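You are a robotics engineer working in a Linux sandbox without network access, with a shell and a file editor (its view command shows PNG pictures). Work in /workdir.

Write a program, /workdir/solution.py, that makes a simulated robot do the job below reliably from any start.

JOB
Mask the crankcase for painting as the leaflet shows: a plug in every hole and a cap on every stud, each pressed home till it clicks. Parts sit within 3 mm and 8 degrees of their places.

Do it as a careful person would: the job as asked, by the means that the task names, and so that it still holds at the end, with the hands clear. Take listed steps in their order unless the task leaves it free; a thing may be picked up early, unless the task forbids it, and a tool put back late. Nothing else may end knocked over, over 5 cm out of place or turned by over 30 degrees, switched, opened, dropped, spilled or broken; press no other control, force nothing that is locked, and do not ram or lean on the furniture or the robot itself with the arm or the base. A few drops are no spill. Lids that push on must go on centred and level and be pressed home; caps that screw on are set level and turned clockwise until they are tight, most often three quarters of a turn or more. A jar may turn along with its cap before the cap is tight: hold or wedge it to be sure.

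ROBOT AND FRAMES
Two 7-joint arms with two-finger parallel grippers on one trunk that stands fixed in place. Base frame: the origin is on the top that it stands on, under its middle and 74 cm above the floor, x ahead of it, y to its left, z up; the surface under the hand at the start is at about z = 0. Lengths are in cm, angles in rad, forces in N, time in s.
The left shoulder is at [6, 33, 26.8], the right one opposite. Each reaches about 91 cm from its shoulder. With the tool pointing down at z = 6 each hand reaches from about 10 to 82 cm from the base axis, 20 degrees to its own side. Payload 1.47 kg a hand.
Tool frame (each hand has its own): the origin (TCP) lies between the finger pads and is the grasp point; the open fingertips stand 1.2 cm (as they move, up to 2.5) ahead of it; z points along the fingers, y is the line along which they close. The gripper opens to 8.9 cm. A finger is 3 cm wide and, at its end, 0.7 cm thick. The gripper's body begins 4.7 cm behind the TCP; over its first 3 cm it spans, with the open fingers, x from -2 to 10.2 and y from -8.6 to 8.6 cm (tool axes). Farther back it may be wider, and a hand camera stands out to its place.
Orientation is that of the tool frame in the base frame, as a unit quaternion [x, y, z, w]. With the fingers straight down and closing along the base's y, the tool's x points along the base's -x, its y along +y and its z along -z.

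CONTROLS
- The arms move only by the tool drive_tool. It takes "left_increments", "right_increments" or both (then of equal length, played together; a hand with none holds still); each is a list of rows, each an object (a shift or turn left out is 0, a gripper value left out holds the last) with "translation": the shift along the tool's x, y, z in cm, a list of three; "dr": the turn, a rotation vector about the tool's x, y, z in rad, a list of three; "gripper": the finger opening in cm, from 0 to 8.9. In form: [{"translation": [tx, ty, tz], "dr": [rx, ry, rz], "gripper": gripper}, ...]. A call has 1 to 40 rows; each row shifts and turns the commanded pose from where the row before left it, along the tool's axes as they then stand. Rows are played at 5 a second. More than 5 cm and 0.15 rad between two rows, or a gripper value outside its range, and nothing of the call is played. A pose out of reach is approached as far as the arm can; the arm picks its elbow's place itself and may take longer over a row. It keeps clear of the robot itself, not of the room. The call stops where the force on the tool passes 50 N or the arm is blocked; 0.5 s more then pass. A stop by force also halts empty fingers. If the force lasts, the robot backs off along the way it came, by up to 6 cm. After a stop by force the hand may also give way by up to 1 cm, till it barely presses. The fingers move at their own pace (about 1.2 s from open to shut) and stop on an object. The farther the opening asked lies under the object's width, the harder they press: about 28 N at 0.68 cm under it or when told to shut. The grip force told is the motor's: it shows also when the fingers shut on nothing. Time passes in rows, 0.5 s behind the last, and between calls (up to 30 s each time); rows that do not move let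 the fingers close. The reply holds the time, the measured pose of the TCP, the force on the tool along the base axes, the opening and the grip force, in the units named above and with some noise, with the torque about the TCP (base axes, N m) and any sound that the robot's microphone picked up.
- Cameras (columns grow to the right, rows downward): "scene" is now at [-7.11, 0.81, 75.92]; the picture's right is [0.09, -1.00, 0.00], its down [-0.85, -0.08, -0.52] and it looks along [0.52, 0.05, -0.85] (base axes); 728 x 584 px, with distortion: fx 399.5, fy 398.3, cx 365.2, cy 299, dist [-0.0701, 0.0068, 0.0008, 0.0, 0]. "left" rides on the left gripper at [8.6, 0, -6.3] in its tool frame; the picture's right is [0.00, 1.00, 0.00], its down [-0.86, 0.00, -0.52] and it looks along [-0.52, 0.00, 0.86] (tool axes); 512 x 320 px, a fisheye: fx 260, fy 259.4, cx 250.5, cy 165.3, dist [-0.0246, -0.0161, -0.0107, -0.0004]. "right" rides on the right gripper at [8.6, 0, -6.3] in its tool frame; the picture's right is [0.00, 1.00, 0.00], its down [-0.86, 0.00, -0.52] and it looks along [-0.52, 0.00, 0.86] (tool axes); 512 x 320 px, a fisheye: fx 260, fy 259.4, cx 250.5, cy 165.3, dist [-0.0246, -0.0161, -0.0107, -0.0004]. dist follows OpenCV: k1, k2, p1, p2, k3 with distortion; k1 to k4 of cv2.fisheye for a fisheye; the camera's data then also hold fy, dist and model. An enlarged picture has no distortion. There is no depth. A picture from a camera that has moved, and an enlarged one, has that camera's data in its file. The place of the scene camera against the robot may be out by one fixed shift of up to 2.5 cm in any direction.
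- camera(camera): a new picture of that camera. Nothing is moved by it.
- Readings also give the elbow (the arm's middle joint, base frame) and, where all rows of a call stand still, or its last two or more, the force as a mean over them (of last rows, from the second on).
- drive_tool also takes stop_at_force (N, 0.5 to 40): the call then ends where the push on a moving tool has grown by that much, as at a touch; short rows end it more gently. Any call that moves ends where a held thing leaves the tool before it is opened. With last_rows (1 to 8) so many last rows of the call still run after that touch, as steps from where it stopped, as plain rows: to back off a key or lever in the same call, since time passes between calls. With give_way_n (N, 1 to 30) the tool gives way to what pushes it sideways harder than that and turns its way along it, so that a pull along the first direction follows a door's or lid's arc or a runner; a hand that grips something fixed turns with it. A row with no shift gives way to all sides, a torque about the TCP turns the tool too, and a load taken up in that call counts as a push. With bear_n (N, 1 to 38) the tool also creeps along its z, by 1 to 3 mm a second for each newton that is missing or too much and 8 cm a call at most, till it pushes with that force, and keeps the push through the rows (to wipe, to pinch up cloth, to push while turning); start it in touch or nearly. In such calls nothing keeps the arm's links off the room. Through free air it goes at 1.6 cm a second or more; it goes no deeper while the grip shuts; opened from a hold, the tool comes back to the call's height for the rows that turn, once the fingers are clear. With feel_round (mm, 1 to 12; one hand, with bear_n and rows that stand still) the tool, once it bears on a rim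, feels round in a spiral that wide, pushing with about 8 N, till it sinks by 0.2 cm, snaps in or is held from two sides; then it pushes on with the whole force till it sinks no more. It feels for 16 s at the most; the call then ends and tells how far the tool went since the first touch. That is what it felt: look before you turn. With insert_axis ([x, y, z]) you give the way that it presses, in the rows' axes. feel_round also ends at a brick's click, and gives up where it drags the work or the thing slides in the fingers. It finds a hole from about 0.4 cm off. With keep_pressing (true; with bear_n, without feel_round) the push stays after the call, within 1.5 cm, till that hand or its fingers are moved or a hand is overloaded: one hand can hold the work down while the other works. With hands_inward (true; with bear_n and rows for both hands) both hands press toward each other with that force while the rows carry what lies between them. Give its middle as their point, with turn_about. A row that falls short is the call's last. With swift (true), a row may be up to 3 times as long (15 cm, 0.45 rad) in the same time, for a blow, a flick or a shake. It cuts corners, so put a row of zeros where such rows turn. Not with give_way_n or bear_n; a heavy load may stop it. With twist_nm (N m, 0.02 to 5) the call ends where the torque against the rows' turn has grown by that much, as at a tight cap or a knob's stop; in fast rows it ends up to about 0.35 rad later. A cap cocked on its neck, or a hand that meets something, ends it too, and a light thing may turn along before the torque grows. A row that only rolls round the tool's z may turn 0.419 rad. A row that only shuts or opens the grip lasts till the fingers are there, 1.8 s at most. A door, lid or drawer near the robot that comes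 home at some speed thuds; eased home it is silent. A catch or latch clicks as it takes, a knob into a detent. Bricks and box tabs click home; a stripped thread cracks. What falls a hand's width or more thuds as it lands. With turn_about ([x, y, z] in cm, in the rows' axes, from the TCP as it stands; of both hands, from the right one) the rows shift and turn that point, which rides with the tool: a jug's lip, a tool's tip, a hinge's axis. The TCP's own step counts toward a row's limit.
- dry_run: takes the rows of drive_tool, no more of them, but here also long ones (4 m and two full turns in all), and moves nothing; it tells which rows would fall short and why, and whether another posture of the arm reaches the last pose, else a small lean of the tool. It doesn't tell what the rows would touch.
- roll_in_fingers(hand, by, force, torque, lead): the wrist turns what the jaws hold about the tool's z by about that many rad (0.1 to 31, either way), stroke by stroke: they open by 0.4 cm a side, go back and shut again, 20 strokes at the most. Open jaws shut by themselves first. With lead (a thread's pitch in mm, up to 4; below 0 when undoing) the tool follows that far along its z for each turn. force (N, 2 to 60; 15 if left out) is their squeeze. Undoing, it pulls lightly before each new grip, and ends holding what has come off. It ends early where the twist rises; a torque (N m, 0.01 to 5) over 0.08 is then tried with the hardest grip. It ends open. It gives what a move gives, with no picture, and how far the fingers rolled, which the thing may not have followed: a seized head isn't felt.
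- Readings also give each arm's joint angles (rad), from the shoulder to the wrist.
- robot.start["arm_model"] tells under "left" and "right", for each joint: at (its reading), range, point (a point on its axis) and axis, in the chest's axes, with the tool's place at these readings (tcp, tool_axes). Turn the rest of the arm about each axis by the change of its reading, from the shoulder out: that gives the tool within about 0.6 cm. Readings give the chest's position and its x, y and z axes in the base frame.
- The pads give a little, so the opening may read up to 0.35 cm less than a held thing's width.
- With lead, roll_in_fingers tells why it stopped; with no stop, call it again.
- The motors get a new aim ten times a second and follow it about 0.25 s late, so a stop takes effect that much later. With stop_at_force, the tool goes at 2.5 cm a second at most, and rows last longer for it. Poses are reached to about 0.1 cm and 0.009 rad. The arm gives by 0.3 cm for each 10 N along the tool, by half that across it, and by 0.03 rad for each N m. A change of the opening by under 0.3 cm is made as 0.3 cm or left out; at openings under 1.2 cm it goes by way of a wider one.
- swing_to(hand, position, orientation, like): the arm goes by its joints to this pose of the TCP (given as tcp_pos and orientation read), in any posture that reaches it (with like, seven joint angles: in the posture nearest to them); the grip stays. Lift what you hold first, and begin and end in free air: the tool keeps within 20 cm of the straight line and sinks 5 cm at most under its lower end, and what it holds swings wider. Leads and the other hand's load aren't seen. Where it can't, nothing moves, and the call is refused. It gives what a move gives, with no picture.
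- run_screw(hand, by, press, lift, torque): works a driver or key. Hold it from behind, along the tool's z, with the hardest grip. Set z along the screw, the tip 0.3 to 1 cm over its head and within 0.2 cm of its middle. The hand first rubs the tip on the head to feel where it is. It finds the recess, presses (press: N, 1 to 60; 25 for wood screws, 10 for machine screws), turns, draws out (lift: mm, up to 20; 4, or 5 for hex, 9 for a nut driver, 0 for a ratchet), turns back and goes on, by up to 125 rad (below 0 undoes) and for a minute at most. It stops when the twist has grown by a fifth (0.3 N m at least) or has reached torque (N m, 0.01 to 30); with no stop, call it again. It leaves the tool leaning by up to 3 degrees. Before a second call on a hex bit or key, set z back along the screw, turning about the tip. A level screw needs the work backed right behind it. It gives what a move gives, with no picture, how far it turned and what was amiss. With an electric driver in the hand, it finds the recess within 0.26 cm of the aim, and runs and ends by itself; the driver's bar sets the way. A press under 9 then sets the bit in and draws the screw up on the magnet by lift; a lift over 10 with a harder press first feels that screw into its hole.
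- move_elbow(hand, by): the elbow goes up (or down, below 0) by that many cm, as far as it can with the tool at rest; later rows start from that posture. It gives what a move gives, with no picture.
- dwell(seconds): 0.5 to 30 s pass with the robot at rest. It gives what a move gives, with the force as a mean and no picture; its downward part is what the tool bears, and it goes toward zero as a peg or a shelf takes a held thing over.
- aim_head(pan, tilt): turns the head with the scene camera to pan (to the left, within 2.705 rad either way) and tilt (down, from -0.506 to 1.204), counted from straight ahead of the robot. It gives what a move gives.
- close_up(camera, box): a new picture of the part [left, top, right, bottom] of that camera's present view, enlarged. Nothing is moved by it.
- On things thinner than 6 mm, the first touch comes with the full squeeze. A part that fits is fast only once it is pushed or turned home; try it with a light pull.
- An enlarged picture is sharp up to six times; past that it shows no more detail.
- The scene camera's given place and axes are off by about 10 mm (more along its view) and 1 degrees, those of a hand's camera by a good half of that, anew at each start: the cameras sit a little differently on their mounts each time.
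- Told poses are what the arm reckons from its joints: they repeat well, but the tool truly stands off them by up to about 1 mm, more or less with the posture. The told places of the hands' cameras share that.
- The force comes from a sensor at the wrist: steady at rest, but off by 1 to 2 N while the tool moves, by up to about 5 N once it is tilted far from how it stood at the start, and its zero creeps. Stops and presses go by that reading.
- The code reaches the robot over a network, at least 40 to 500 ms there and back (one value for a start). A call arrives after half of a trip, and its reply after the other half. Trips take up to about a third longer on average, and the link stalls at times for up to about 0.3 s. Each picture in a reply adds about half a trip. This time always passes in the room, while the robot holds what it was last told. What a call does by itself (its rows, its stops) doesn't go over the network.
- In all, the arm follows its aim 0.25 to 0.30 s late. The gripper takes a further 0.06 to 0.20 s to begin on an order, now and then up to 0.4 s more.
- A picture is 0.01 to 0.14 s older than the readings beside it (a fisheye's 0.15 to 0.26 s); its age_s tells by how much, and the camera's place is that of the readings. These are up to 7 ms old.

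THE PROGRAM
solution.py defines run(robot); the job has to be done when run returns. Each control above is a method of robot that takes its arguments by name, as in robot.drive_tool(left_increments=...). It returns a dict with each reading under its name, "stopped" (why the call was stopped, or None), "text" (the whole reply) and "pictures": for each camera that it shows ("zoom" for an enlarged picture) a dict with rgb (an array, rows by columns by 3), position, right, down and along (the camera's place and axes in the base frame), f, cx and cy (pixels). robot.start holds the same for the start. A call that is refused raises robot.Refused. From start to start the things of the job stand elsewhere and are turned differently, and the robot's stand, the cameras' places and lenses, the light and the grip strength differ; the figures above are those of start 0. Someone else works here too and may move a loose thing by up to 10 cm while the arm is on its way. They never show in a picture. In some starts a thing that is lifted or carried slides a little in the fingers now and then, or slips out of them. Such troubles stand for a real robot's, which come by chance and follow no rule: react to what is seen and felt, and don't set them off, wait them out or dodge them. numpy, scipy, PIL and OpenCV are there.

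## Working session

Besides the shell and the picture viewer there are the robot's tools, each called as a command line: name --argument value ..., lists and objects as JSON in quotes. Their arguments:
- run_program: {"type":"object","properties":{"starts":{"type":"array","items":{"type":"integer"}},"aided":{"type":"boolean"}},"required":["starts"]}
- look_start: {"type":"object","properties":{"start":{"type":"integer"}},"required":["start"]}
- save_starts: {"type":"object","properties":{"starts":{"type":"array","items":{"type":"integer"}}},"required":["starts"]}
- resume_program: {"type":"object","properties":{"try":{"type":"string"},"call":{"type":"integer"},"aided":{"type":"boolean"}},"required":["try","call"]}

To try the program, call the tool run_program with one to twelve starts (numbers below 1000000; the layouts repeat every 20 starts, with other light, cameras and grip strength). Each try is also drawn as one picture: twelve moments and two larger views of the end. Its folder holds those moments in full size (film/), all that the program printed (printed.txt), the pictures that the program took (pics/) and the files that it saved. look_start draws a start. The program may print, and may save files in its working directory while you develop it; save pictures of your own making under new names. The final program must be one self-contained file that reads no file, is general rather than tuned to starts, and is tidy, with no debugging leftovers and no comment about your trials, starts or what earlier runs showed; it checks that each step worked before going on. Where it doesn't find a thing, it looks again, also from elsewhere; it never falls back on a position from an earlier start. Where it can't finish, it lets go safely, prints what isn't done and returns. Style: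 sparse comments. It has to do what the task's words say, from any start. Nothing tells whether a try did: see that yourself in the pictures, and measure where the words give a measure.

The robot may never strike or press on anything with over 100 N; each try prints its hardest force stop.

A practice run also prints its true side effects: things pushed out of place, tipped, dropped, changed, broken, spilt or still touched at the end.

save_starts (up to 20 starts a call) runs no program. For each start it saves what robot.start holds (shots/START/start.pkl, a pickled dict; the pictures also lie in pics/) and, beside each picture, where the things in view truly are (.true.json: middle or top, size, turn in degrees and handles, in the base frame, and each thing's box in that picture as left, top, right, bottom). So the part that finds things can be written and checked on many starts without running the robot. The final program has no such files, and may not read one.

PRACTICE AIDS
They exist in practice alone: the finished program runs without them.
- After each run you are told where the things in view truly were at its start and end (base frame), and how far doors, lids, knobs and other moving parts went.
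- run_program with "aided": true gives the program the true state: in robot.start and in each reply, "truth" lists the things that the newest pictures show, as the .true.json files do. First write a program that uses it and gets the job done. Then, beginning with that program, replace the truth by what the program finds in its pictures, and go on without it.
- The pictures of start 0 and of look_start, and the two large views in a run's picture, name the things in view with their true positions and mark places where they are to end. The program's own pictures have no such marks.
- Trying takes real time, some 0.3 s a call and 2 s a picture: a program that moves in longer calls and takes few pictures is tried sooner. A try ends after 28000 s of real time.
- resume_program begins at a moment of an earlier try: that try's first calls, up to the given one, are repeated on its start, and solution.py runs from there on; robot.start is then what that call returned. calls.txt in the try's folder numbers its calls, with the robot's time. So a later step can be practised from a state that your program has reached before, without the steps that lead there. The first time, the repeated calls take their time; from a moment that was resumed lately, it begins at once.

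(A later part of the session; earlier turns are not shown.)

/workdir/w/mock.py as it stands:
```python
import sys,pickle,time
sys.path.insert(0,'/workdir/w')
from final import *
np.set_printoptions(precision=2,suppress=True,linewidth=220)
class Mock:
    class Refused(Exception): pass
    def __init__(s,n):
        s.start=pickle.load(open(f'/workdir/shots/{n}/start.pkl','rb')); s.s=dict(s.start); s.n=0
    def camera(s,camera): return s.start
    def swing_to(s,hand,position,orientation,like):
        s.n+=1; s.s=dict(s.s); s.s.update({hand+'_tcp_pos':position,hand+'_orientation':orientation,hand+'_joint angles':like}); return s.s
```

```bash
cd /workdir/w; cat cover.py; echo -------; cat cover3.py
```

```text
"""Offline coverage: can a part at a random place be looked at, and is there a plan for it?"""
from st import *
import final
from mock import Mock
from multiprocessing import Pool
import time
class M(Mock):
    def swing_to(s,**k):
        r=Mock.swing_to(s,**k); r['stopped']=None; r['text']=''; return r
class V:
    def __init__(s,T): s.T=T
Hand.look=lambda h,p,size: V(h.pose@h.seat@h.mount)
final.fit_part=lambda kind,T,*a,**k: Part(kind,T,0.01)
final.right_way_round=lambda c,v: True
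def setup(run,n,call=5000):
    job=Job(M(n)); load(job,state(run,call)); job.setbacks=[]
    for h in job.hands:
        q=np.r_[PARKED,0]; T=h.tool(q[None])[0]
        job.robot.s.update({h.side+'_joint angles':q,h.side+'_tcp_pos':T[:3,3],h.side+'_orientation':Rotation.from_matrix(T[:3,:3]).as_quat(),h.side+'_grip_width':3})
    job.state=job.robot.s; job.loose=[]
    return job
def trial(job,part,hand):
    kind=part.kind; job.loose=[part]; out=[]
    final.parts_near=lambda *a: [part]; job.rested=lambda p,v: p
    job.park(hand); t=time.process_time()
    try: part,sure=job.inspect(hand,kind,part.middle)
    except Trouble as e: return 'INSPECT '+str(e)
    to_seat,to_rest=true_grasps(kind)
    seat=kind.seats[0]; keep=job.seated
    job.seated=[p for p in keep if np.linalg.norm((p.middle-apply(job.case,np.r_[seat,0]))[:2])>1 and KINDS.index(p.kind)<=KINDS.index(kind)]
    seats=np.array([hand.case@frame((*seat,kind.seat_height),-Z,X)])
    try:
        if sure and job.plan(hand,part,to_seat,seats,np.zeros(1)): r='seat'
        elif job.plan(hand,part,to_rest,*job.resting_places(hand,part,kind.rests)): r='rest'
        elif job.slide_plan(hand,part): r='slide'
        elif job.rough_plan(hand,part): r='rough'
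        elif job.nudge_plan(hand,part): r='nudge'
        else: r='NONE'
    finally: job.seated=keep
    return r+('' if sure else ' unsure')
if __name__=='__main__':
    for run,n,mid,az in (('021_start25',5,(32.6,-18.0),33),('021_start25',5,(32.6,-18.0),213),('024_start33',13,(35.7,-22.9),178),('024_start33',13,(35.7,-22.9),-2)):
        job=setup(run,n)
        for hand in job.hands:
            cap=Part(CAP,CAP.resting(np.array([*mid,1.2]),CAP.lying,heading(np.radians(az))),0.01)
            cv=job.choose_view
            def spy(h,p,size,*a):
                v=Cell.choose_view(job,h,p,size,*a); print('   view',size,'endon %.2f'%end_on(cap,v.T[:3,3]),'dist %.0f'%np.linalg.norm(v.T[:3,3]-p),h.pose[:3,2]); return v
            job.choose_view=spy
            print(run,hand.side,trial(job,cap,hand))
-------
from cover import *
RUNS=[('026_start60',0),('024_start33',13),('024_start28',8),('024_start31',11),('021_start25',5),('021_start29',9)]
def go(a):
    seed,count=a; rng=np.random.default_rng(seed); run,n=RUNS[seed%len(RUNS)]; job=setup(run,n); out=[]
    allseated=job.seated; L=apply(inverse(job.board),job.leaflet)
    for k in range(count):
        kind=KINDS[rng.choice([0,0,0,1,2,3,4,4])]
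        job.seated=[p for p in allseated if KINDS.index(p.kind)<=KINDS.index(kind)]
        zone=rng.choice(['gap','side','side','edge'])
        for _ in range(3000):
            if zone=='gap': l=(job.half[0]+rng.uniform(0,3),rng.uniform(L[1,1]-2,L[2,1]+2))
            elif zone=='side': l=(job.half[0]+rng.uniform(0,9),L[1,1]-rng.uniform(0,3) if rng.random()<.5 else L[2,1]+rng.uniform(0,3))
            else:
                l=rng.uniform(-1,1,2)*(job.half+2)
                if (np.abs(l)<job.half).all() or l[0]<-8: continue
            p=apply(job.board,np.r_[l,0])
            tilt=kind.lying if kind in (SMALL,CAP) else rng.choice([0,kind.lying])
            T=kind.resting(p,tilt,heading(rng.uniform(0,7))); part=Part(kind,T,0.01); job.loose=[]
            if clearance(job.solids(),apply(T,kind.surface)[None],np.zeros(len(kind.surface)))[0]>-(0.02 if zone=='edge' else 0.25): break
        else: continue
        if k==0 and run=='026_start60': kind=SMALL; p=np.array([55.95,23.93,0]); l=apply(inverse(job.board),p)[:2]; T=kind.resting(p,kind.lying,heading(np.radians(33))); zone='real'
        hand=job.left if p[1]>14 else job.right; res=[]
        for h in (hand,job.other(hand)):
            res.append(trial(job,Part(kind,T.copy(),0.01),h))
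            if 'NONE' not in res[-1] and 'INSPECT' not in res[-1]: break
        out.append((str(zone),kind.name,run,Part(kind,T).middle,round(np.degrees(Part(kind,T).tilt)),round(np.degrees(np.arctan2(T[1,2],T[0,2]))),np.array([l[0]-job.half[0],max(L[1,1]-l[1],l[1]-L[2,1])]),res,T))
    return out
if __name__=='__main__':
    R=sum(Pool(2).map(go,[(s,int(sys.argv[2])) for s in range(int(sys.argv[1]),int(sys.argv[1])+6)],1),[])
    pickle.dump(R,open(f'cover3_{sys.argv[1]}.pkl','wb'))
    import collections
    for k,v in sorted(collections.Counter((r[0],' / '.join(r[7])) for r in R).items()): print(k,v)
    for r in R:
        if len(r[7])>1 or 'unsure' in r[7][0] or r[0]=='real': print(*r[:8])
```

```bash
cd /workdir/src; cat h_cell.py
```

```text
TABLE = box(np.eye(4), (-50, -200, -20), (200, 200, 0))
COLUMN = [box(np.eye(4), (-12, -5, 0), (9, 5, 30)), box(np.eye(4), (-14, -6, 0), (4, 6, 85))]
PARKED = (-0.15, -1, 0, 2, 0, 2)


def walls(far, right=-47, left=47):
    """The bounds that the arms keep within."""
    return [box(np.eye(4), low, high) for low, high in (((far, -200, 0), (300, 200, 200)),
            ((-100, -300, 0), (200, min(right, -47), 200)), ((-100, max(left, 47), 0), (200, 300, 200)))]


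def count_near(points, point, reach):
    return sum(np.linalg.norm(point - p, axis=-1) < reach for p in points)


class Cell:
    """The robot with what it knows of its surroundings."""

    def __init__(self, robot):
        self.robot, self.state = robot, robot.start
        self.snaps = 0
        self.rng = np.random.default_rng(2)
        self.floors, self.bounds = [TABLE], walls(62) + [box(np.eye(4), (20, -200, 0), (200, 200, 20))]
        self.loose, self.seated, self.blanks, self.setbacks = [], [], [], []
        self.lens, self.mount = robot.start['pictures']['scene'], np.eye(4)
        self.right, self.left = self.hands = Hand(self, 'right'), Hand(self, 'left')
        self.open_seats = {kind: list(kind.seats) for kind in KINDS}
        self.case = self.board = self.half = self.rack = self.leaflet = self.last_view = self.stages = None

    def note(self, reply):
        """Keeps the readings, and the count of parts that were heard to click home and not to pop loose."""
        self.state = reply
        sounds = ' '.join(line for line in reply['text'].split('\n') if line.startswith('heard'))
        self.snaps += sounds.count('snap') + sounds.count('click') - sounds.count('pop')

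    def other(self, hand):
        return self.left if hand is self.right else self.right

    def things(self, but=None):
        return [solid for part in self.loose + self.seated if part is not but for solid in part.solids()]

    def solids(self, but=None):
        return self.floors + self.bounds + COLUMN + self.things(but)

    def park(self, hand):
        if np.abs(hand.q[:6] - PARKED).max() > 0.3:
            hand.travel(np.r_[PARKED, np.clip(hand.q[6], -2.6, 2.6)])

    def overview(self, point, size):
        camera = frame(self.lens['position'], self.lens['along'], self.lens['right'])
        return close_up(self.robot, 'scene', self.lens, camera, self.mount, point, size)

    def overviews(self):
        for hand in self.hands:
            self.park(hand)
        return [self.overview(self.case[:3, 3] + (3, y, 0), 50) for y in (-38, -5, 28)]

    def set_up(self):
        for hand in self.hands:
            hand.grip(5)
            self.park(hand)
        self.case = self.find_case()
        x, y = self.case[:2, 3]
        self.bounds = walls(x + 31, y - 60, y + 50) + [box(np.eye(4), (x + 17, -200, 0), (200, 200, 32)),
                                                       box(np.eye(4), (x - 22, -200, 0), (200, 200, 8))]
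        self.calibrate_hand(self.right)
        self.case = self.right.case
        self.calibrate_scene()
        views = self.overviews()
        self.board, self.half = find_board(views, self.case)
        self.rack, self.last_view = find_rack(views, self.case, self.board, self.half), views[1]
        self.move_case(np.eye(4))
        stand, self.leaflet = find_leaflet(views, self.board, self.half)
        x, y = self.board[:2, 3]
        self.bounds = walls(x + self.half[0] + 18, y - self.half[1] - 22, y + self.half[1] + 22) + [stand]
        self.loose = self.patches(views)
        self.calibrate_hand(self.left)
        if self.rack:
            self.measure_rack(self.rack[0].T)

    def measure_rack(self, T):
        """Looks straight down at the rack, which the scene camera places only roughly."""
        point, hand = T[:3, 3] + Z * RACK_TOP, self.left if T[1, 3] > 8 else self.right
        with suppress(Trouble):
            hand.reach([hand.sighting(point, 22, yaw, lean=0.3) for yaw in np.arange(8) * np.pi / 4])
            self.rack = fit_rack([hand.look(point, 19)], T) or self.rack
        self.move_case(np.eye(4))

    def move_case(self, change):
        self.case, self.stages = change @ self.case, None
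        self.floors = [TABLE, box(self.board, (*-self.half, 0), (*self.half, BOARD_TOP)), *case_solids(self.case),
                       *self.rack]
        for part in self.seated:
            part.T = change @ part.T
        for hand in self.hands:
            if hand.case is not None:
                hand.case = change @ hand.case

    def find_case(self):
        for pan, tilt in ((None, None), (0, 1), (0.4, 0.9), (-0.4, 0.9), (0, 0.7)):
            if pan is not None:
                self.note(self.robot.aim_head(pan=pan, tilt=tilt))
                self.lens = self.robot.camera(camera='scene')['pictures']['scene']
            middle = np.array([36, 40 * (pan or 0), 0])
            T, score = find_holes([self.overview(middle, 100)], HOLES, BOSS_TOP, middle[:2], (25, 45), 0.2,
                                  np.arange(-45, 45) * 0.07)
            if score > 0.22:
                return T
        raise Trouble('the crankcase is not to be seen')

    def calibrate_hand(self, hand):
        """Looks at the crankcase from all sides, to learn its place and how the hand's camera sits."""
        self.park(self.other(hand))
        sides = (3.1, 0), (3.1, 0.4), (1.6, 0), (0, -0.3), (-1.6, 0), (-1.6, 0.4), (-2.4, -0.4)
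        for turn in (0, 0.5, -0.5):
            views = []
            for n, (yaw, lean) in enumerate(sides):
                point = apply(self.case, np.array([0, -12 * (n % 2), BOSS_TOP]))
                try:
                    hand.reach([hand.sighting(point, distance, yaw + turn + extra, lean=lean)
                                for distance in (17, 21) for extra in (0, 0.4, -0.4)], [0, 0.3, 0.3, 0.5, 0.8, 0.8])
                except Trouble:
                    continue
                views.append(hand.look(point, 20))
            if len(views) >= 5:
                hand.case, hand.mount, error = calibrate(views, self.case)
                if error < 0.05:
                    return self.park(hand)
        raise Trouble('the crankcase could not be measured')

    def calibrate_scene(self):
        view = self.overview(apply(self.case, np.array([0, -6, 4])), 26)
        T, _, height = max(((*find_holes([view], HOLES, z, self.case[:2, 3], (6, 6), 0.15, [rotvec(self.case)[2]]), z)
                            for z in BOSS_TOP + np.arange(-5, 5.1, 0.5)), key=lambda hit: hit[1])
        mount = inverse(view.told) @ pose(self.case[:3, 3] - T[:3, 3] - Z * (height - BOSS_TOP)) @ view.told
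        self.mount = fit_case([view], self.case, mount, np.zeros(6), [1] * 3 + [0.017] * 3)[1]

    def patches(self, views):
        """The loose parts, roughly, from the patches of their colours."""
        found = []
        for view in views:
            free = np.ones(view.grey.shape, np.uint8)
            for points in [self.leaflet] + [apply(p.T, p.kind.surface) for p in self.seated]:
                if (apply(inverse(view.T), points)[:, 2] > 1).all():
                    hull = cv2.convexHull(view.project(points).round().astype(np.int32))
                    cv2.fillConvexPoly(free, hull, 0)
                    cv2.polylines(free, [hull], True, 0, int(0.7 * view.scale(points[0])) + 1)
            for kind in KINDS:
                mask = cv2.morphologyEx(view.coloured(kind.colour) * free, cv2.MORPH_OPEN, np.ones((3, 3)))
                _, _, stats, middles = cv2.connectedComponentsWithStats(mask)
                for area, middle in zip(stats[1:, 4], middles[1:]):
                    point = self.ground(view, middle)
                    share = area / view.scale(point) ** 2 / (kind.radius * kind.length)
                    if 0.3 < share < 7 and view.shows(middle) and -5 < point[0] < 80 and abs(point[1]) < 75:
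                        found.append((share, Part(kind, pose(point - kind.middle))))
        parts = []
        for _, part in sorted(found, key=lambda item: -item[0]):
            if (all(p.kind is not part.kind or np.linalg.norm(p.middle - part.middle) > 1.5 for p in parts)
                    and count_near(self.blanks, part.middle, 1) < 3):
                parts.append(part)
        return parts

    def ground(self, view, pixel):
        """Where the ray through the pixel comes as near to a floor as a part's middle is."""
        ray = view.T[:3, :3] @ np.r_[(pixel - view.centre) / view.f, 1]
        points = view.T[:3, 3] + ray * ((np.arange(7, 0.5, -0.1) - view.T[2, 3]) / min(ray[2], -0.01))[:, None]
        return points[np.argmax(clearance(self.floors, points[:, None] - 0.9 * Z, np.zeros(1)) < 0.05)]

    def survey(self):
        """Looks whether the crankcase has moved, whether the seated parts are there, and where the loose ones are."""
        views = self.overviews()
        case = follow_case(self.last_view, views[1], self.case)
        self.last_view = views[1]
        if np.abs(apply(case, HOLES[:, :3]) - apply(self.case, HOLES[:, :3])).max() > 0.07:
            self.move_case(case @ inverse(self.case))
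        for part in [p for p in self.seated if not shows_colour(views[1], p)]:
            self.seated.remove(part)
            self.open_seats[part.kind].append(apply(inverse(self.right.case), part.T[:3, 3])[:2])
        self.loose = self.patches(views)

    def search(self, kind):
        """Looks for a part of this kind farther off, and with the hands."""
        def adopt(views):
            new = [p for p in self.patches(views) if p.kind is kind
                   and all(np.linalg.norm(p.middle - q.middle) > 2 for q in self.loose if q.kind is kind)]
            self.loose += new
            return new

        if adopt([self.overview(np.array([x, y, 0]), 55) for x in (10, 55) for y in (-55, -18, 18, 55)]):
            return
        for y, x in grid((-1, 0.35, -0.35, 1), (0.9, 0, -0.9)) * self.half[::-1]:
            point = apply(self.board, np.array([x, y, 2]))
            hand = self.left if point[1] > 8 else self.right
            self.park(self.other(hand))
            try:
                hand.reach([hand.sighting(point, 27, yaw, ahead) for yaw in np.arange(8) * np.pi / 4
                            for ahead in (0.3, 0.5)], self.rng.uniform(0, 1, 16))
            except Trouble:
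                continue
            if adopt([hand.look(point, 34)]):
                return
        raise Trouble(f'no {kind.name} is to be seen')

    def gap(self, part):
        """How far the part's lowest edge is above the nearest floor that it could rest on."""
        x, y, _ = part.middle
        levels = np.array([s.z1 for s in self.floors if s.distance(np.array([x, y, s.z1])) < part.kind.radius + 1])
        gaps = apply(part.T, part.kind.surface)[:, 2].min() - levels
        return gaps[np.abs(gaps).argmin()]

    def rested(self, part, views):
        """The part fitted again without its hidden edges, and as standing or lying on a floor if it does."""
        kind = part.kind
        part = min(part, fit_part(kind, part.T, views, screens=self.floors), key=lambda p: p.error)
        tilt = min((0, kind.lying, np.pi), key=lambda t: abs(t - part.tilt))
        towards = unit(part.T[:3, 2] * (1, 1, 0) + 1e-6 * X)
        T = kind.resting(part.middle, tilt, towards)
        T[:3, 3] += part.middle - apply(T, kind.middle)
        gap = self.gap(Part(kind, T))
        if abs(tilt - part.tilt) > 0.33 or abs(gap) > 0.35 or kind is SMALL and tilt == 0:
            return part
        rested = fit_part(kind, raised(T, -gap), views, (1, 1, 0, 0, 0, 1), self.floors)
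        slack = 0.03 if abs(tilt - part.tilt) < 0.1 else 0.015
        return Part(kind, rested.T, min(rested.error, part.error)) if rested.error < part.error + slack else part

    def choose_view(self, hand, point, size, poses, costs):
        """Looks at the point from the best of these poses, and not past something that hides it."""
        eyes = (poses @ hand.seat)[:, :3, 3]
        sights = point + unit(eyes - point)[:, None] * np.arange(1.5, 9, 0.5)[:, None]
        hidden = 3 * np.maximum(1 - clearance(self.floors + self.bounds, sights, np.zeros(15)), 0)
        variety = 0.3 * np.clip(count_near(self.setbacks, point, 2), 1, 7)
        hand.reach(poses, costs(eyes) + hidden + self.rng.uniform(0, variety, len(poses)))
        return hand.look(point, size)

    def inspect(self, hand, kind, point):
        """Looks at the point from two sides; gives the part of that kind there, and whether its way round is sure."""
        self.park(self.other(hand))
        rays = (0.3, -0.42), (0.3, 0), (0.3, 0.42), (0.05, 0.2), (0.05, -0.2), (0.55, 0)
        yaws, views = np.arange(8) * np.pi / 4, []
        poses = np.array([hand.sighting(point, 17, yaw, *ray) for yaw in yaws for ray in rays])
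        q, index = hand.postures(poses)
        if not len(q) or len(set(index[hand.room(q) > 1.5])) < 10:
            leaning_poses = [hand.sighting(point, 21, yaw, *ray, lean) for yaw in yaws for ray in rays[:3]
                             for lean in (-0.45, 0.45)]
            poses = np.vstack([poses, leaning_poses])

        def alike(eyes):
            return sum(5 * np.maximum(0.7 - angle_between(eyes - point, v.T[:3, 3] - point), 0) for v in views)

        for _ in range(2):
            views.append(self.choose_view(hand, point, 13, poses, alike))
        parts = parts_near(views, point, 5, self.seated, self.gap)
        if all(p.kind is not kind for p in parts):
            self.blanks.append(point)
        parts = [self.rested(p, views) for p in parts if p.error < 0.07]
        self.loose = parts + [p for p in self.loose if np.linalg.norm((p.middle - point)[:2]) > 2
                              and all(q.kind is not p.kind or np.linalg.norm(q.middle - p.middle) > 2 for q in parts)]
        parts = [p for p in parts if p.kind is kind and p.error < 0.045]
        if not parts:
            raise Trouble('it is not where it seemed to be')
        part = min(parts, key=lambda p: np.linalg.norm(p.middle - point))
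        return part, kind is not CAP or self.find_mouth(hand, part, views)

    def find_mouth(self, hand, cap, views):
        """Turns the cap's pose the right way round, from a look at one of its ends; tells whether it could."""
        screens = self.floors + self.bounds + self.things(cap)

        def squareness(eyes):
            """How squarely each eye sees an end of the cap; zero where something is in the way."""
            slant = end_on(cap, eyes)
            ends = apply(cap.T, (slant > 0)[:, None] * CAP.length * Z)
            sights = ends[:, None] + unit(eyes - ends)[:, None] * np.arange(0.5, 9, 0.4)[:, None]
            return np.abs(slant) * (clearance(screens, sights, np.zeros(sights.shape[1])) > 0.7)

        seen = squareness(np.array([v.T[:3, 3] for v in views]))
        view = views[seen.argmax()]
        if seen.max() < 0.6:
            rays = (0.55, 0, 0), (0.55, 0, -0.25), (0.2, 0, -0.6), (0.2, 0.75, 0), (0.2, -0.75, 0)
            poses = np.array([hand.sighting(cap.middle, distance, yaw, *ray) for distance in (16, 22)
                              for yaw in np.arange(16) * np.pi / 8 for ray in rays])
            poses = poses[squareness((poses @ hand.seat)[:, :3, 3]) > 0.5]
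            if not len(poses):
                return False
            try:
                view = self.choose_view(hand, cap.middle, 6, poses, lambda eyes: (
                    0.08 * np.linalg.norm(eyes - cap.middle, axis=1) - 6 * squareness(eyes)))
            except Trouble:
                return False
        again = fit_part(CAP, cap.T, [view], (1, 1, 0, 0, 0, 1), self.floors)
        if again.error > 0.045:
            return False
        if not right_way_round(again, view):
            cap.T = cap.reversed
        return True
```

```bash
cd /workdir/src; cat i_job.py
```

```text
class Job(Cell):
    def __init__(self, robot):
        super().__init__(robot)
        self.origin = None

    def mask(self):
        failures = 0
        while failures < 14:
            try:
                self.put_back()
                self.survey()
                self.secure()
                kinds = [kind for kind in KINDS if self.open_seats[kind]]
                if not kinds:
                    return
                self.fill_one(kinds[0])
                failures = 0
            except (Trouble, ValueError, cv2.error) as trouble:
                print(f'Trying again: {trouble}')
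                failures += 1

    def secure(self):
        """Presses the seated parts again, the latest first, while one of them has popped loose."""
        for part in self.seated[::-1]:
            for hand in self.hands:
                with suppress(Trouble):
                    if self.snaps >= len(self.seated) or self.press(hand, part):
                        break
        self.snaps = len(self.seated)

    def fill_one(self, kind):
        """Brings one part of this kind to a seat, by way of a free place on the board if need be."""
        if all(p.kind is not kind for p in self.loose):
            self.search(kind)
        point = min((p.middle for p in self.loose if p.kind is kind),
                    key=lambda middle: count_near(self.setbacks, middle, 2) + middle[1] / 200)
        hand = self.left if point[1] > 14 else self.right
        if count_near(self.setbacks, point, 2) % 3 == 2:
            hand = self.other(hand)
        to_seat, to_rest = true_grasps(kind)
        for moves in range(5):
            self.setbacks.append(point)
            part, sure = self.inspect(hand, kind, point)
            self.setbacks[-1] = part.middle
            tries = count_near(self.setbacks, part.middle, 2)
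            skipped = self.rng.integers(4) if tries > 3 else 0
            seats = np.array([hand.case @ frame((*seat, kind.seat_height), -Z, X) for seat in self.open_seats[kind]])
            offsets = np.linalg.norm((seats[:, :3, 3] - part.T[:3, 3]) * (1, 1, 0.4), axis=1)
            if sure and offsets.min() < 0.3 and part.tilt < 0.15 and tries % 2:
                return self.finish(hand, part, offsets.argmin(), seats[offsets.argmin()], False)
            plan = sure and skipped < 1 and self.plan(hand, part, to_seat, seats, np.zeros(len(seats)))
            if plan:
                self.pick(hand, part, plan[0])
                self.insert(hand, plan[1])
                self.setbacks.pop()
                return
            plan = skipped < 2 and self.plan(hand, part, to_rest, *self.resting_places(hand, part, kind.rests))
            stroke = not plan and skipped < 2 and self.slide_plan(hand, part)
            if not (plan or stroke) and skipped < 3:
                plan = self.rough_plan(hand, part)
            if plan:
                self.pick(hand, part, plan[0])
                point, hand = self.lay_down(hand, plan[1]), self.right
                if not moves:
                    self.setbacks.pop()
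                continue
            stroke = stroke or self.nudge_plan(hand, part)
            if not stroke:
                self.clear_round(hand, part)
                raise Trouble(f'the {kind.name} is hemmed in')
            point = self.slide(hand, part, *stroke)
        raise Trouble(f'the {kind.name} does not lie as it should')

    def plan(self, hand, part, grasps, places, place_costs):
        """The best way to take the part and, in the same grasp, to have it at one of the places; or None."""
        solids = self.solids(part) + [cylinder(pose(h.points[0]), 7.5, -30, 8) for h in self.hands]
        T = frame(part.T[:3, 3], part.T[:3, 2], Z + 0.01 * X)
        costs = grasps.cost + grasps.later
        if count_near(self.setbacks, part.middle, 2) > 1:
            costs = costs + self.rng.uniform(0, 0.7, len(costs))
        puts, plans = {}, []
        for pick in options(hand, grasps.G, grasps.width, costs, T[None], np.zeros(1), solids):
            n, pick.least = [pick.grasp], max(pick.width - grasps.slack, 0.45)
            if pick.grasp not in puts and len(puts) < (3 if plans else 8):
                puts[pick.grasp] = options(hand, grasps.G[n], grasps.width[n], -grasps.later[n], places, place_costs,
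                                           solids, 0)
            plans += [(pick, put) for put in puts.get(pick.grasp, [])]
        return min(plans, key=lambda p: p[0].cost + p[1].cost + 0.15 * np.abs(p[0].q - p[1].q).sum(), default=None)

    def rough_plan(self, hand, part):
        return self.plan(hand, part, rough_grasps(part.kind), *self.resting_places(hand, part, [(part.tilt, 0)]))

    def slide_plan(self, hand, part):
        """How to push a part out of the gap between the board and the leaflet; or None."""
        x, y, z = apply(inverse(self.board), part.middle)
        ends = apply(inverse(self.board), self.leaflet[1:3])[:, 1] + (-5, 5)
        if not (0 < x - self.half[0] < 4 and ends[0] + 3 < y < ends[1] - 3):
            return None
        rows = grid(ends - y, (-1, 1), (0, 0.3), (0.15, 0.22, 0.3), np.arange(0.4, 1.5, 0.1),
                    z + np.array([0.1, 0.3, 0.4]))
        behind = np.hypot(part.kind.radius, part.kind.length / 2) + 0.7
        tools = np.array([self.board @ pose((self.half[0] + out, y - np.sign(way) * behind, height), -Y * askew)
                          @ pose(turn=-X * np.sign(way) * lean)
                          @ frame((0, -np.sign(way) * PAD, fingertip(0)), -Z, Y * side)
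                          for way, side, lean, askew, out, height in rows])
        return self.stroke(hand, part, self.floors + self.bounds + [s for p in self.seated for s in p.solids()], tools,
                           rows[:, :1] * self.board[:3, 1], 0.03 * np.abs(rows[:, 0]) + rows[:, 2] + 2 * rows[:, 5])

    def nudge_plan(self, hand, part):
        """How to push a hemmed-in part a short way, to where it has more room; or None."""
        skin, solids = apply(part.T, part.kind.surface), self.solids(part)
        foot = np.r_[part.middle[:2], skin[:, 2].min()]
        turns = np.array([pose(turn=X * roll) @ pose(turn=Y * lean) @ frame((0, 0, 0), -Z, heading(yaw))
                          for roll, lean, yaw in grid((0, 0.3, -0.3, 0.55, -0.55), (0, 0.35, -0.35),
                                                      np.arange(4) * np.pi / 2)])
        corners = apply(turns, grid((-PAD, PAD), (-0.7, 0.7), [fingertip(0)]))
        turns[:, :3, 3] = Z * (0.2 - corners[..., 2].min(1, keepdims=True)) - corners.mean(1) * (1, 1, 0)
        starts = np.array([pose(place) for place in grid((-2, -2.6, -3.3), (0, 0.7, -0.7, 1.3, -1.3), [0])])
        around = np.array([r * heading(a) + Z * z for r, z in ((2.5, 0.7), (6, 7)) for a in np.arange(12) * np.pi / 6])
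        tools, shifts, costs = [], [], []
        for angle, length in grid(np.arange(16) * np.pi / 8, (1.5, 3.5)):
            way = heading(angle)
            if clearance(solids, skin + np.linspace(0, length, 8)[:, None, None] * way, 0 * skin[:, 0]).min() > -0.35:
                crowding = (clearance(solids, (foot + length * way + around)[:, None], np.zeros(1)) < 0.3).sum()
                tools += list((pose(foot, Z * angle) @ starts[:, None] @ turns).reshape(-1, 4, 4))
                shifts += [way * (length + 0.8)] * (len(tools) - len(shifts))
                costs += [0.4 * crowding - 0.3 * length] * (len(tools) - len(costs))
        tools = np.reshape(tools, (-1, 4, 4))
        costs = costs + leaning(tools) + self.rng.uniform(0, 0.5, len(tools))
        return self.stroke(hand, part, solids, tools, np.array(shifts), costs)

    @staticmethod
    def stroke(hand, part, solids, tools, shifts, costs):
        """The best of these strokes of the shut fingertips that meets the part and nothing else; or None."""
        gaps = np.minimum(hand_gap(solids, tools, 0), hand_gap(part.solids(), tools, 0))
        gaps = np.minimum(gaps, hand_gap(solids + part.solids(), backed_off(tools, 1), 0))
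        for i in [i for i in np.argsort(costs - 5 * np.minimum(gaps, 0.3)) if gaps[i] > 0.06][:400]:
            track = np.array([pose(shifts[i] * share) @ tools[i] for share in np.linspace(0, 1, 20)])
            if hand_gap(part.solids(), track, 0).min() < -0.2 and hand_gap(solids, track, 0).min() > 0.06:
                for q, _, _ in sorted(arm_room(hand, track[:1], 0.12), key=lambda way: way[2]):
                    along, valid = hand.solve(track, np.tile(q, (len(track), 1)))
                    if valid.all() and hand.room(along, BODY_BALLS, solids).min() > 0.5:
                        return q, tools[i], shifts[i]
        return None

    def slide(self, hand, part, q, tool, shift):
        """Pushes the part along in slow strokes, easing off where it jams; gives where it is."""
        hand.grip(0)
        hand.travel(q)
        way, length, gone, jams = unit(shift), np.linalg.norm(shift), 0, 0
        blocked = hand.line(backed_off(tool, 2), stop_at_force=8) or hand.line(tool, slow=1, stop_at_force=5)
        while not blocked and gone < length - 0.1 and jams < 8:
            if hand.line(pose(way * min(gone + 2.7, length)) @ tool, slow=2.7, stop_at_force=5):
                jams += 1
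                hand.line(pose(-0.8 * way) @ hand.aim)
            gone = (hand.aim - tool)[:3, 3] @ way
        hand.line(backed_off(hand.aim, 4))
        hand.grip(3)
        if gone < length - 0.1:
            raise Trouble(f'the {part.kind.name} does not slide out')
        self.loose.remove(part)
        return part.middle + shift - 1.3 * way

    def clear_round(self, hand, part):
        """Moves one of the part's close neighbours to a free place."""
        for other in self.loose[:]:
            near = other is not part and other.error is not None and np.linalg.norm(other.middle - part.middle) < 5
            plan = near and self.rough_plan(hand, other)
            if plan:
                self.pick(hand, other, plan[0])
                self.lay_down(hand, plan[1])
                return

    def resting_places(self, hand, part, rests):
        """Poses on the free board from which the right hand can take the part well, and their costs."""
        if self.stages is None:
            spots = apply(self.board, grid(*(np.arange(5 - h, h - 4, 4.5) for h in self.half), [BOARD_TOP]))
            spots = spots[(clearance(self.floors[2:], spots[:, None], np.zeros(1), 6) > 4) & (spots[:, 1] < 12)
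                          & (np.linalg.norm((spots - self.right.points[0])[:, :2], axis=1) > 21)]
            rows = grid(range(len(spots)), np.arange(12) * np.pi / 6)
            tools = np.array([frame(spots[int(n)] + 1.7 * Z, -Z, heading(a)) @ pose(turn=Y * 0.92) for n, a in rows])
            q, index = self.right.postures(tools)
            gaps = self.right.room(q, BODY_BALLS, self.floors + self.bounds + COLUMN)
            costs = np.full(len(rows), np.inf)
            np.minimum.at(costs, index[gaps > 1.2], (self.right.strain(q, 0) + 0.6 * (3 - gaps))[gaps > 1.2])
            self.stages = spots[rows[:, 0].astype(int)], rows[:, 1], tools, costs
        spots, angles, tools, costs = self.stages
        kind, solids, balls = part.kind, self.things(part) + self.floors[2:], hand_balls(2.6)
        gaps = clearance(solids, spots[:, None] + Z, np.zeros(1), 6) - kind.radius - 1.5
        room = clearance(solids, apply(tools, balls[:, :3]), balls[:, 3]) + 0.5
        costs = (costs + 0.5 * np.maximum(3 - np.minimum(gaps, room), 0) + 4 * (room < 1.2)
                 + 0.015 * np.linalg.norm(spots - part.middle, axis=1) + 2 * count_near(self.setbacks, spots, 3)
                 + 0.2 * np.maximum(np.linalg.norm((spots - hand.points[0])[:, :2], axis=1) - 55, 0))
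        best = [i for i in np.argsort(costs) if gaps[i] > 1 and np.isfinite(costs[i])][:24]
        if not best:
            raise Trouble('the board has no free place')
        return (np.array([kind.resting(spots[i], tilt, heading(angles[i])) for i in best for tilt, _ in rests]),
                np.array([costs[i] + extra for i in best for _, extra in rests]))

    def pick(self, hand, part, way):
        kind = part.kind
        hand.grip(way.opening)
        hand.travel(way.q)
        seen = fit_part(kind, part.T, [hand.look(part.middle, 4 + kind.radius)], (1, 1, 0, 0, 0, 1), self.floors)
        if seen.error > 0.09 or np.linalg.norm(seen.middle - part.middle) > (0.6 if seen.error < 0.05 else 0.3):
            raise Trouble(f'the {kind.name} has been moved')
        change = seen.T @ inverse(part.T) if 0.3 < part.tilt < np.pi - 0.3 else pose(seen.middle - part.middle)
        tool = way.tool = change @ way.tool
        if not hand.line(backed_off(tool, 2), stop_at_force=8):
            hand.line(tool, slow=0.6, stop_at_force=5)
        if np.linalg.norm(hand.pose[:3, 3] - tool[:3, 3]) < 0.3:
            hand.grip(0)
        G = inverse(hand.pose) @ tool @ way.G
        G[1, 3] = way.G[1, 3]
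        if (not way.least < hand.width < way.width + 0.2 or hand.line(backed_off(tool, 2), stop_at_force=9)
                or not way.least < hand.width < way.width + 0.2):
            self.release(hand, way.opening)
            raise Trouble(f'the fingers did not get the {kind.name}')
        hand.hold(Part(kind, G))
        self.loose.remove(part)
        self.origin = way
        self.carry(hand, hand.line, raised(hand.aim, 2.5))

    def carry(self, hand, move, goal):
        stopped = move(goal)
        if stopped or not self.origin.least < hand.width < self.origin.width + 0.25:
            raise Trouble(f'the {hand.held.kind.name} slipped in the fingers')

    def lay_down(self, hand, way):
        """Sets the held part down; gives where it is."""
        hand.travel(way.q)
        if hand.width < 0.4:
            raise Trouble(f'the {hand.held.kind.name} slipped out of the fingers')
        if not hand.line(backed_off(way.tool, 1), stop_at_force=4):
            hand.line(raised(way.tool, -0.15), slow=1.2, stop_at_force=3)
        part = Part(hand.held.kind, hand.pose @ hand.held.T)
        self.release(hand, way.opening)
        self.loose.append(part)
        return part.middle

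    @staticmethod
    def release(hand, opening):
        """Eases the push, lets go and draws back."""
        hand.hold(None)
        hand.line(hand.pose)
        hand.grip(max(opening, hand.width + 0.4))
        hand.line(backed_off(hand.aim, 2))
        hand.line(raised(hand.aim, 2.5))

    def insert(self, hand, way):
        kind = hand.held.kind
        self.carry(hand, hand.travel, way.q)
        home = way.tool @ way.G
        tool = home @ inverse(hand.held.T)
        entry = (STUD_TOP if kind is CAP else BOSS_TOP) - kind.seat_height + kind.length
        snaps, unloaded, level = self.snaps, hand.force, tool[2, 3]

        def entered():
            return self.snaps > snaps or hand.pose[2, 3] < level + entry - 0.4

        if not hand.line(raised(tool, entry + 0.4), stop_at_force=6):
            hand.line(raised(tool, -0.2), slow=entry + 0.6, stop_at_force=6)
        if not entered() and hand.width > 0.4:
            self.push(hand, unloaded, 8, level + entry - 0.45)
        if not entered() and hand.width > 0.4:
            hand.line(raised(hand.pose, 0.05))
            hand.drive([{}] * 4, bear_n=10, feel_round=4, insert_axis=(-hand.pose[2, :3]).tolist())
        clicked = self.snaps > snaps or entered() and self.push(hand, unloaded, 26, level - 0.6)
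        if not clicked and (not entered() or hand.width < 0.4 or (hand.force - unloaded)[2] < 4):
            hand.line(raised(tool, 4.5))
            raise Trouble(f'the {kind.name} does not find its seat')
        self.release(hand, way.opening)
        self.loose.append(Part(kind, home, 0))
        self.finish(hand, self.loose[-1], way.place, home, clicked)

    def finish(self, hand, part, place, home, clicked):
        """Counts the part, which stands in that seat, as seated; one that has not clicked is pressed first."""
        part.T, snaps = home, self.snaps + (not clicked)
        if not clicked and not self.press(hand, part):
            raise Trouble(f'the {part.kind.name} does not click home')
        self.snaps = snaps
        self.loose.remove(part)
        self.seated.append(part)
        self.open_seats[part.kind].pop(place)

    def push(self, hand, unloaded, most, lowest):
        """Pushes down step by step, giving way sideways; tells whether the part clicked home."""
        snaps = self.snaps
        for _ in range(18):
            force = hand.force - unloaded
            if self.snaps > snaps or force[2] > most or hand.pose[2, 3] < lowest:
                break
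            aside = np.clip(0.025 * force[:2], -0.15, 0.15)
            if hand.line(pose((*aside, -0.25)) @ hand.aim):
                break
        return self.snaps > snaps

    def press(self, hand, part):
        """Presses on the part's top with the shut fingertips; tells whether it is home."""
        self.park(self.other(hand))
        hand.grip(0)
        poses = [frame(part.T[:3, 3] + Z * (fingertip(0) + 4), -Z, heading(yaw)) for yaw in np.arange(12) * np.pi / 6]
        above = poses[hand.reach(poses)]
        hand.line(above)
        snaps, unloaded, level = self.snaps, hand.force, above[2, 3] - 4
        hand.line(raised(above, -4.3), slow=1.5, stop_at_force=5)
        home = self.snaps > snaps or self.push(hand, unloaded, 28, level - 0.5)
        home = home or (hand.force - unloaded)[2] > 27 and abs(hand.pose[2, 3] - level) < 0.25
        hand.line(above)
        return home

    def put_back(self):
        """Returns a part that is still held to where it was taken, or failing that sets it down where it is."""
        for hand in self.hands:
            try:
                if hand.held and hand.width > 0.4:
                    self.lay_down(hand, self.origin)
            except Trouble:
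                if hand.held and hand.width > 0.4:
                    hand.line(raised(hand.pose, -hand.pose[2, 3]), stop_at_force=3)
                    self.release(hand, self.origin.opening)
            hand.hold(None)
            if hand.width < 1.8:
                hand.grip(3)


def run(robot):
    job = Job(robot)
    try:
        job.set_up()
        job.mask()
    except Trouble as trouble:
        print(f'Stopped: {trouble}')
    try:
        job.put_back()
        for hand in job.hands:
            job.park(hand)
    except Trouble as trouble:
        print(f'The arms are not parked: {trouble}')
    missing = [f'{len(seats)} x {kind.name}' for kind, seats in job.open_seats.items() if seats]
    print('Not fitted: ' + ', '.join(missing) if missing else 'Every plug and cap is home.')
```

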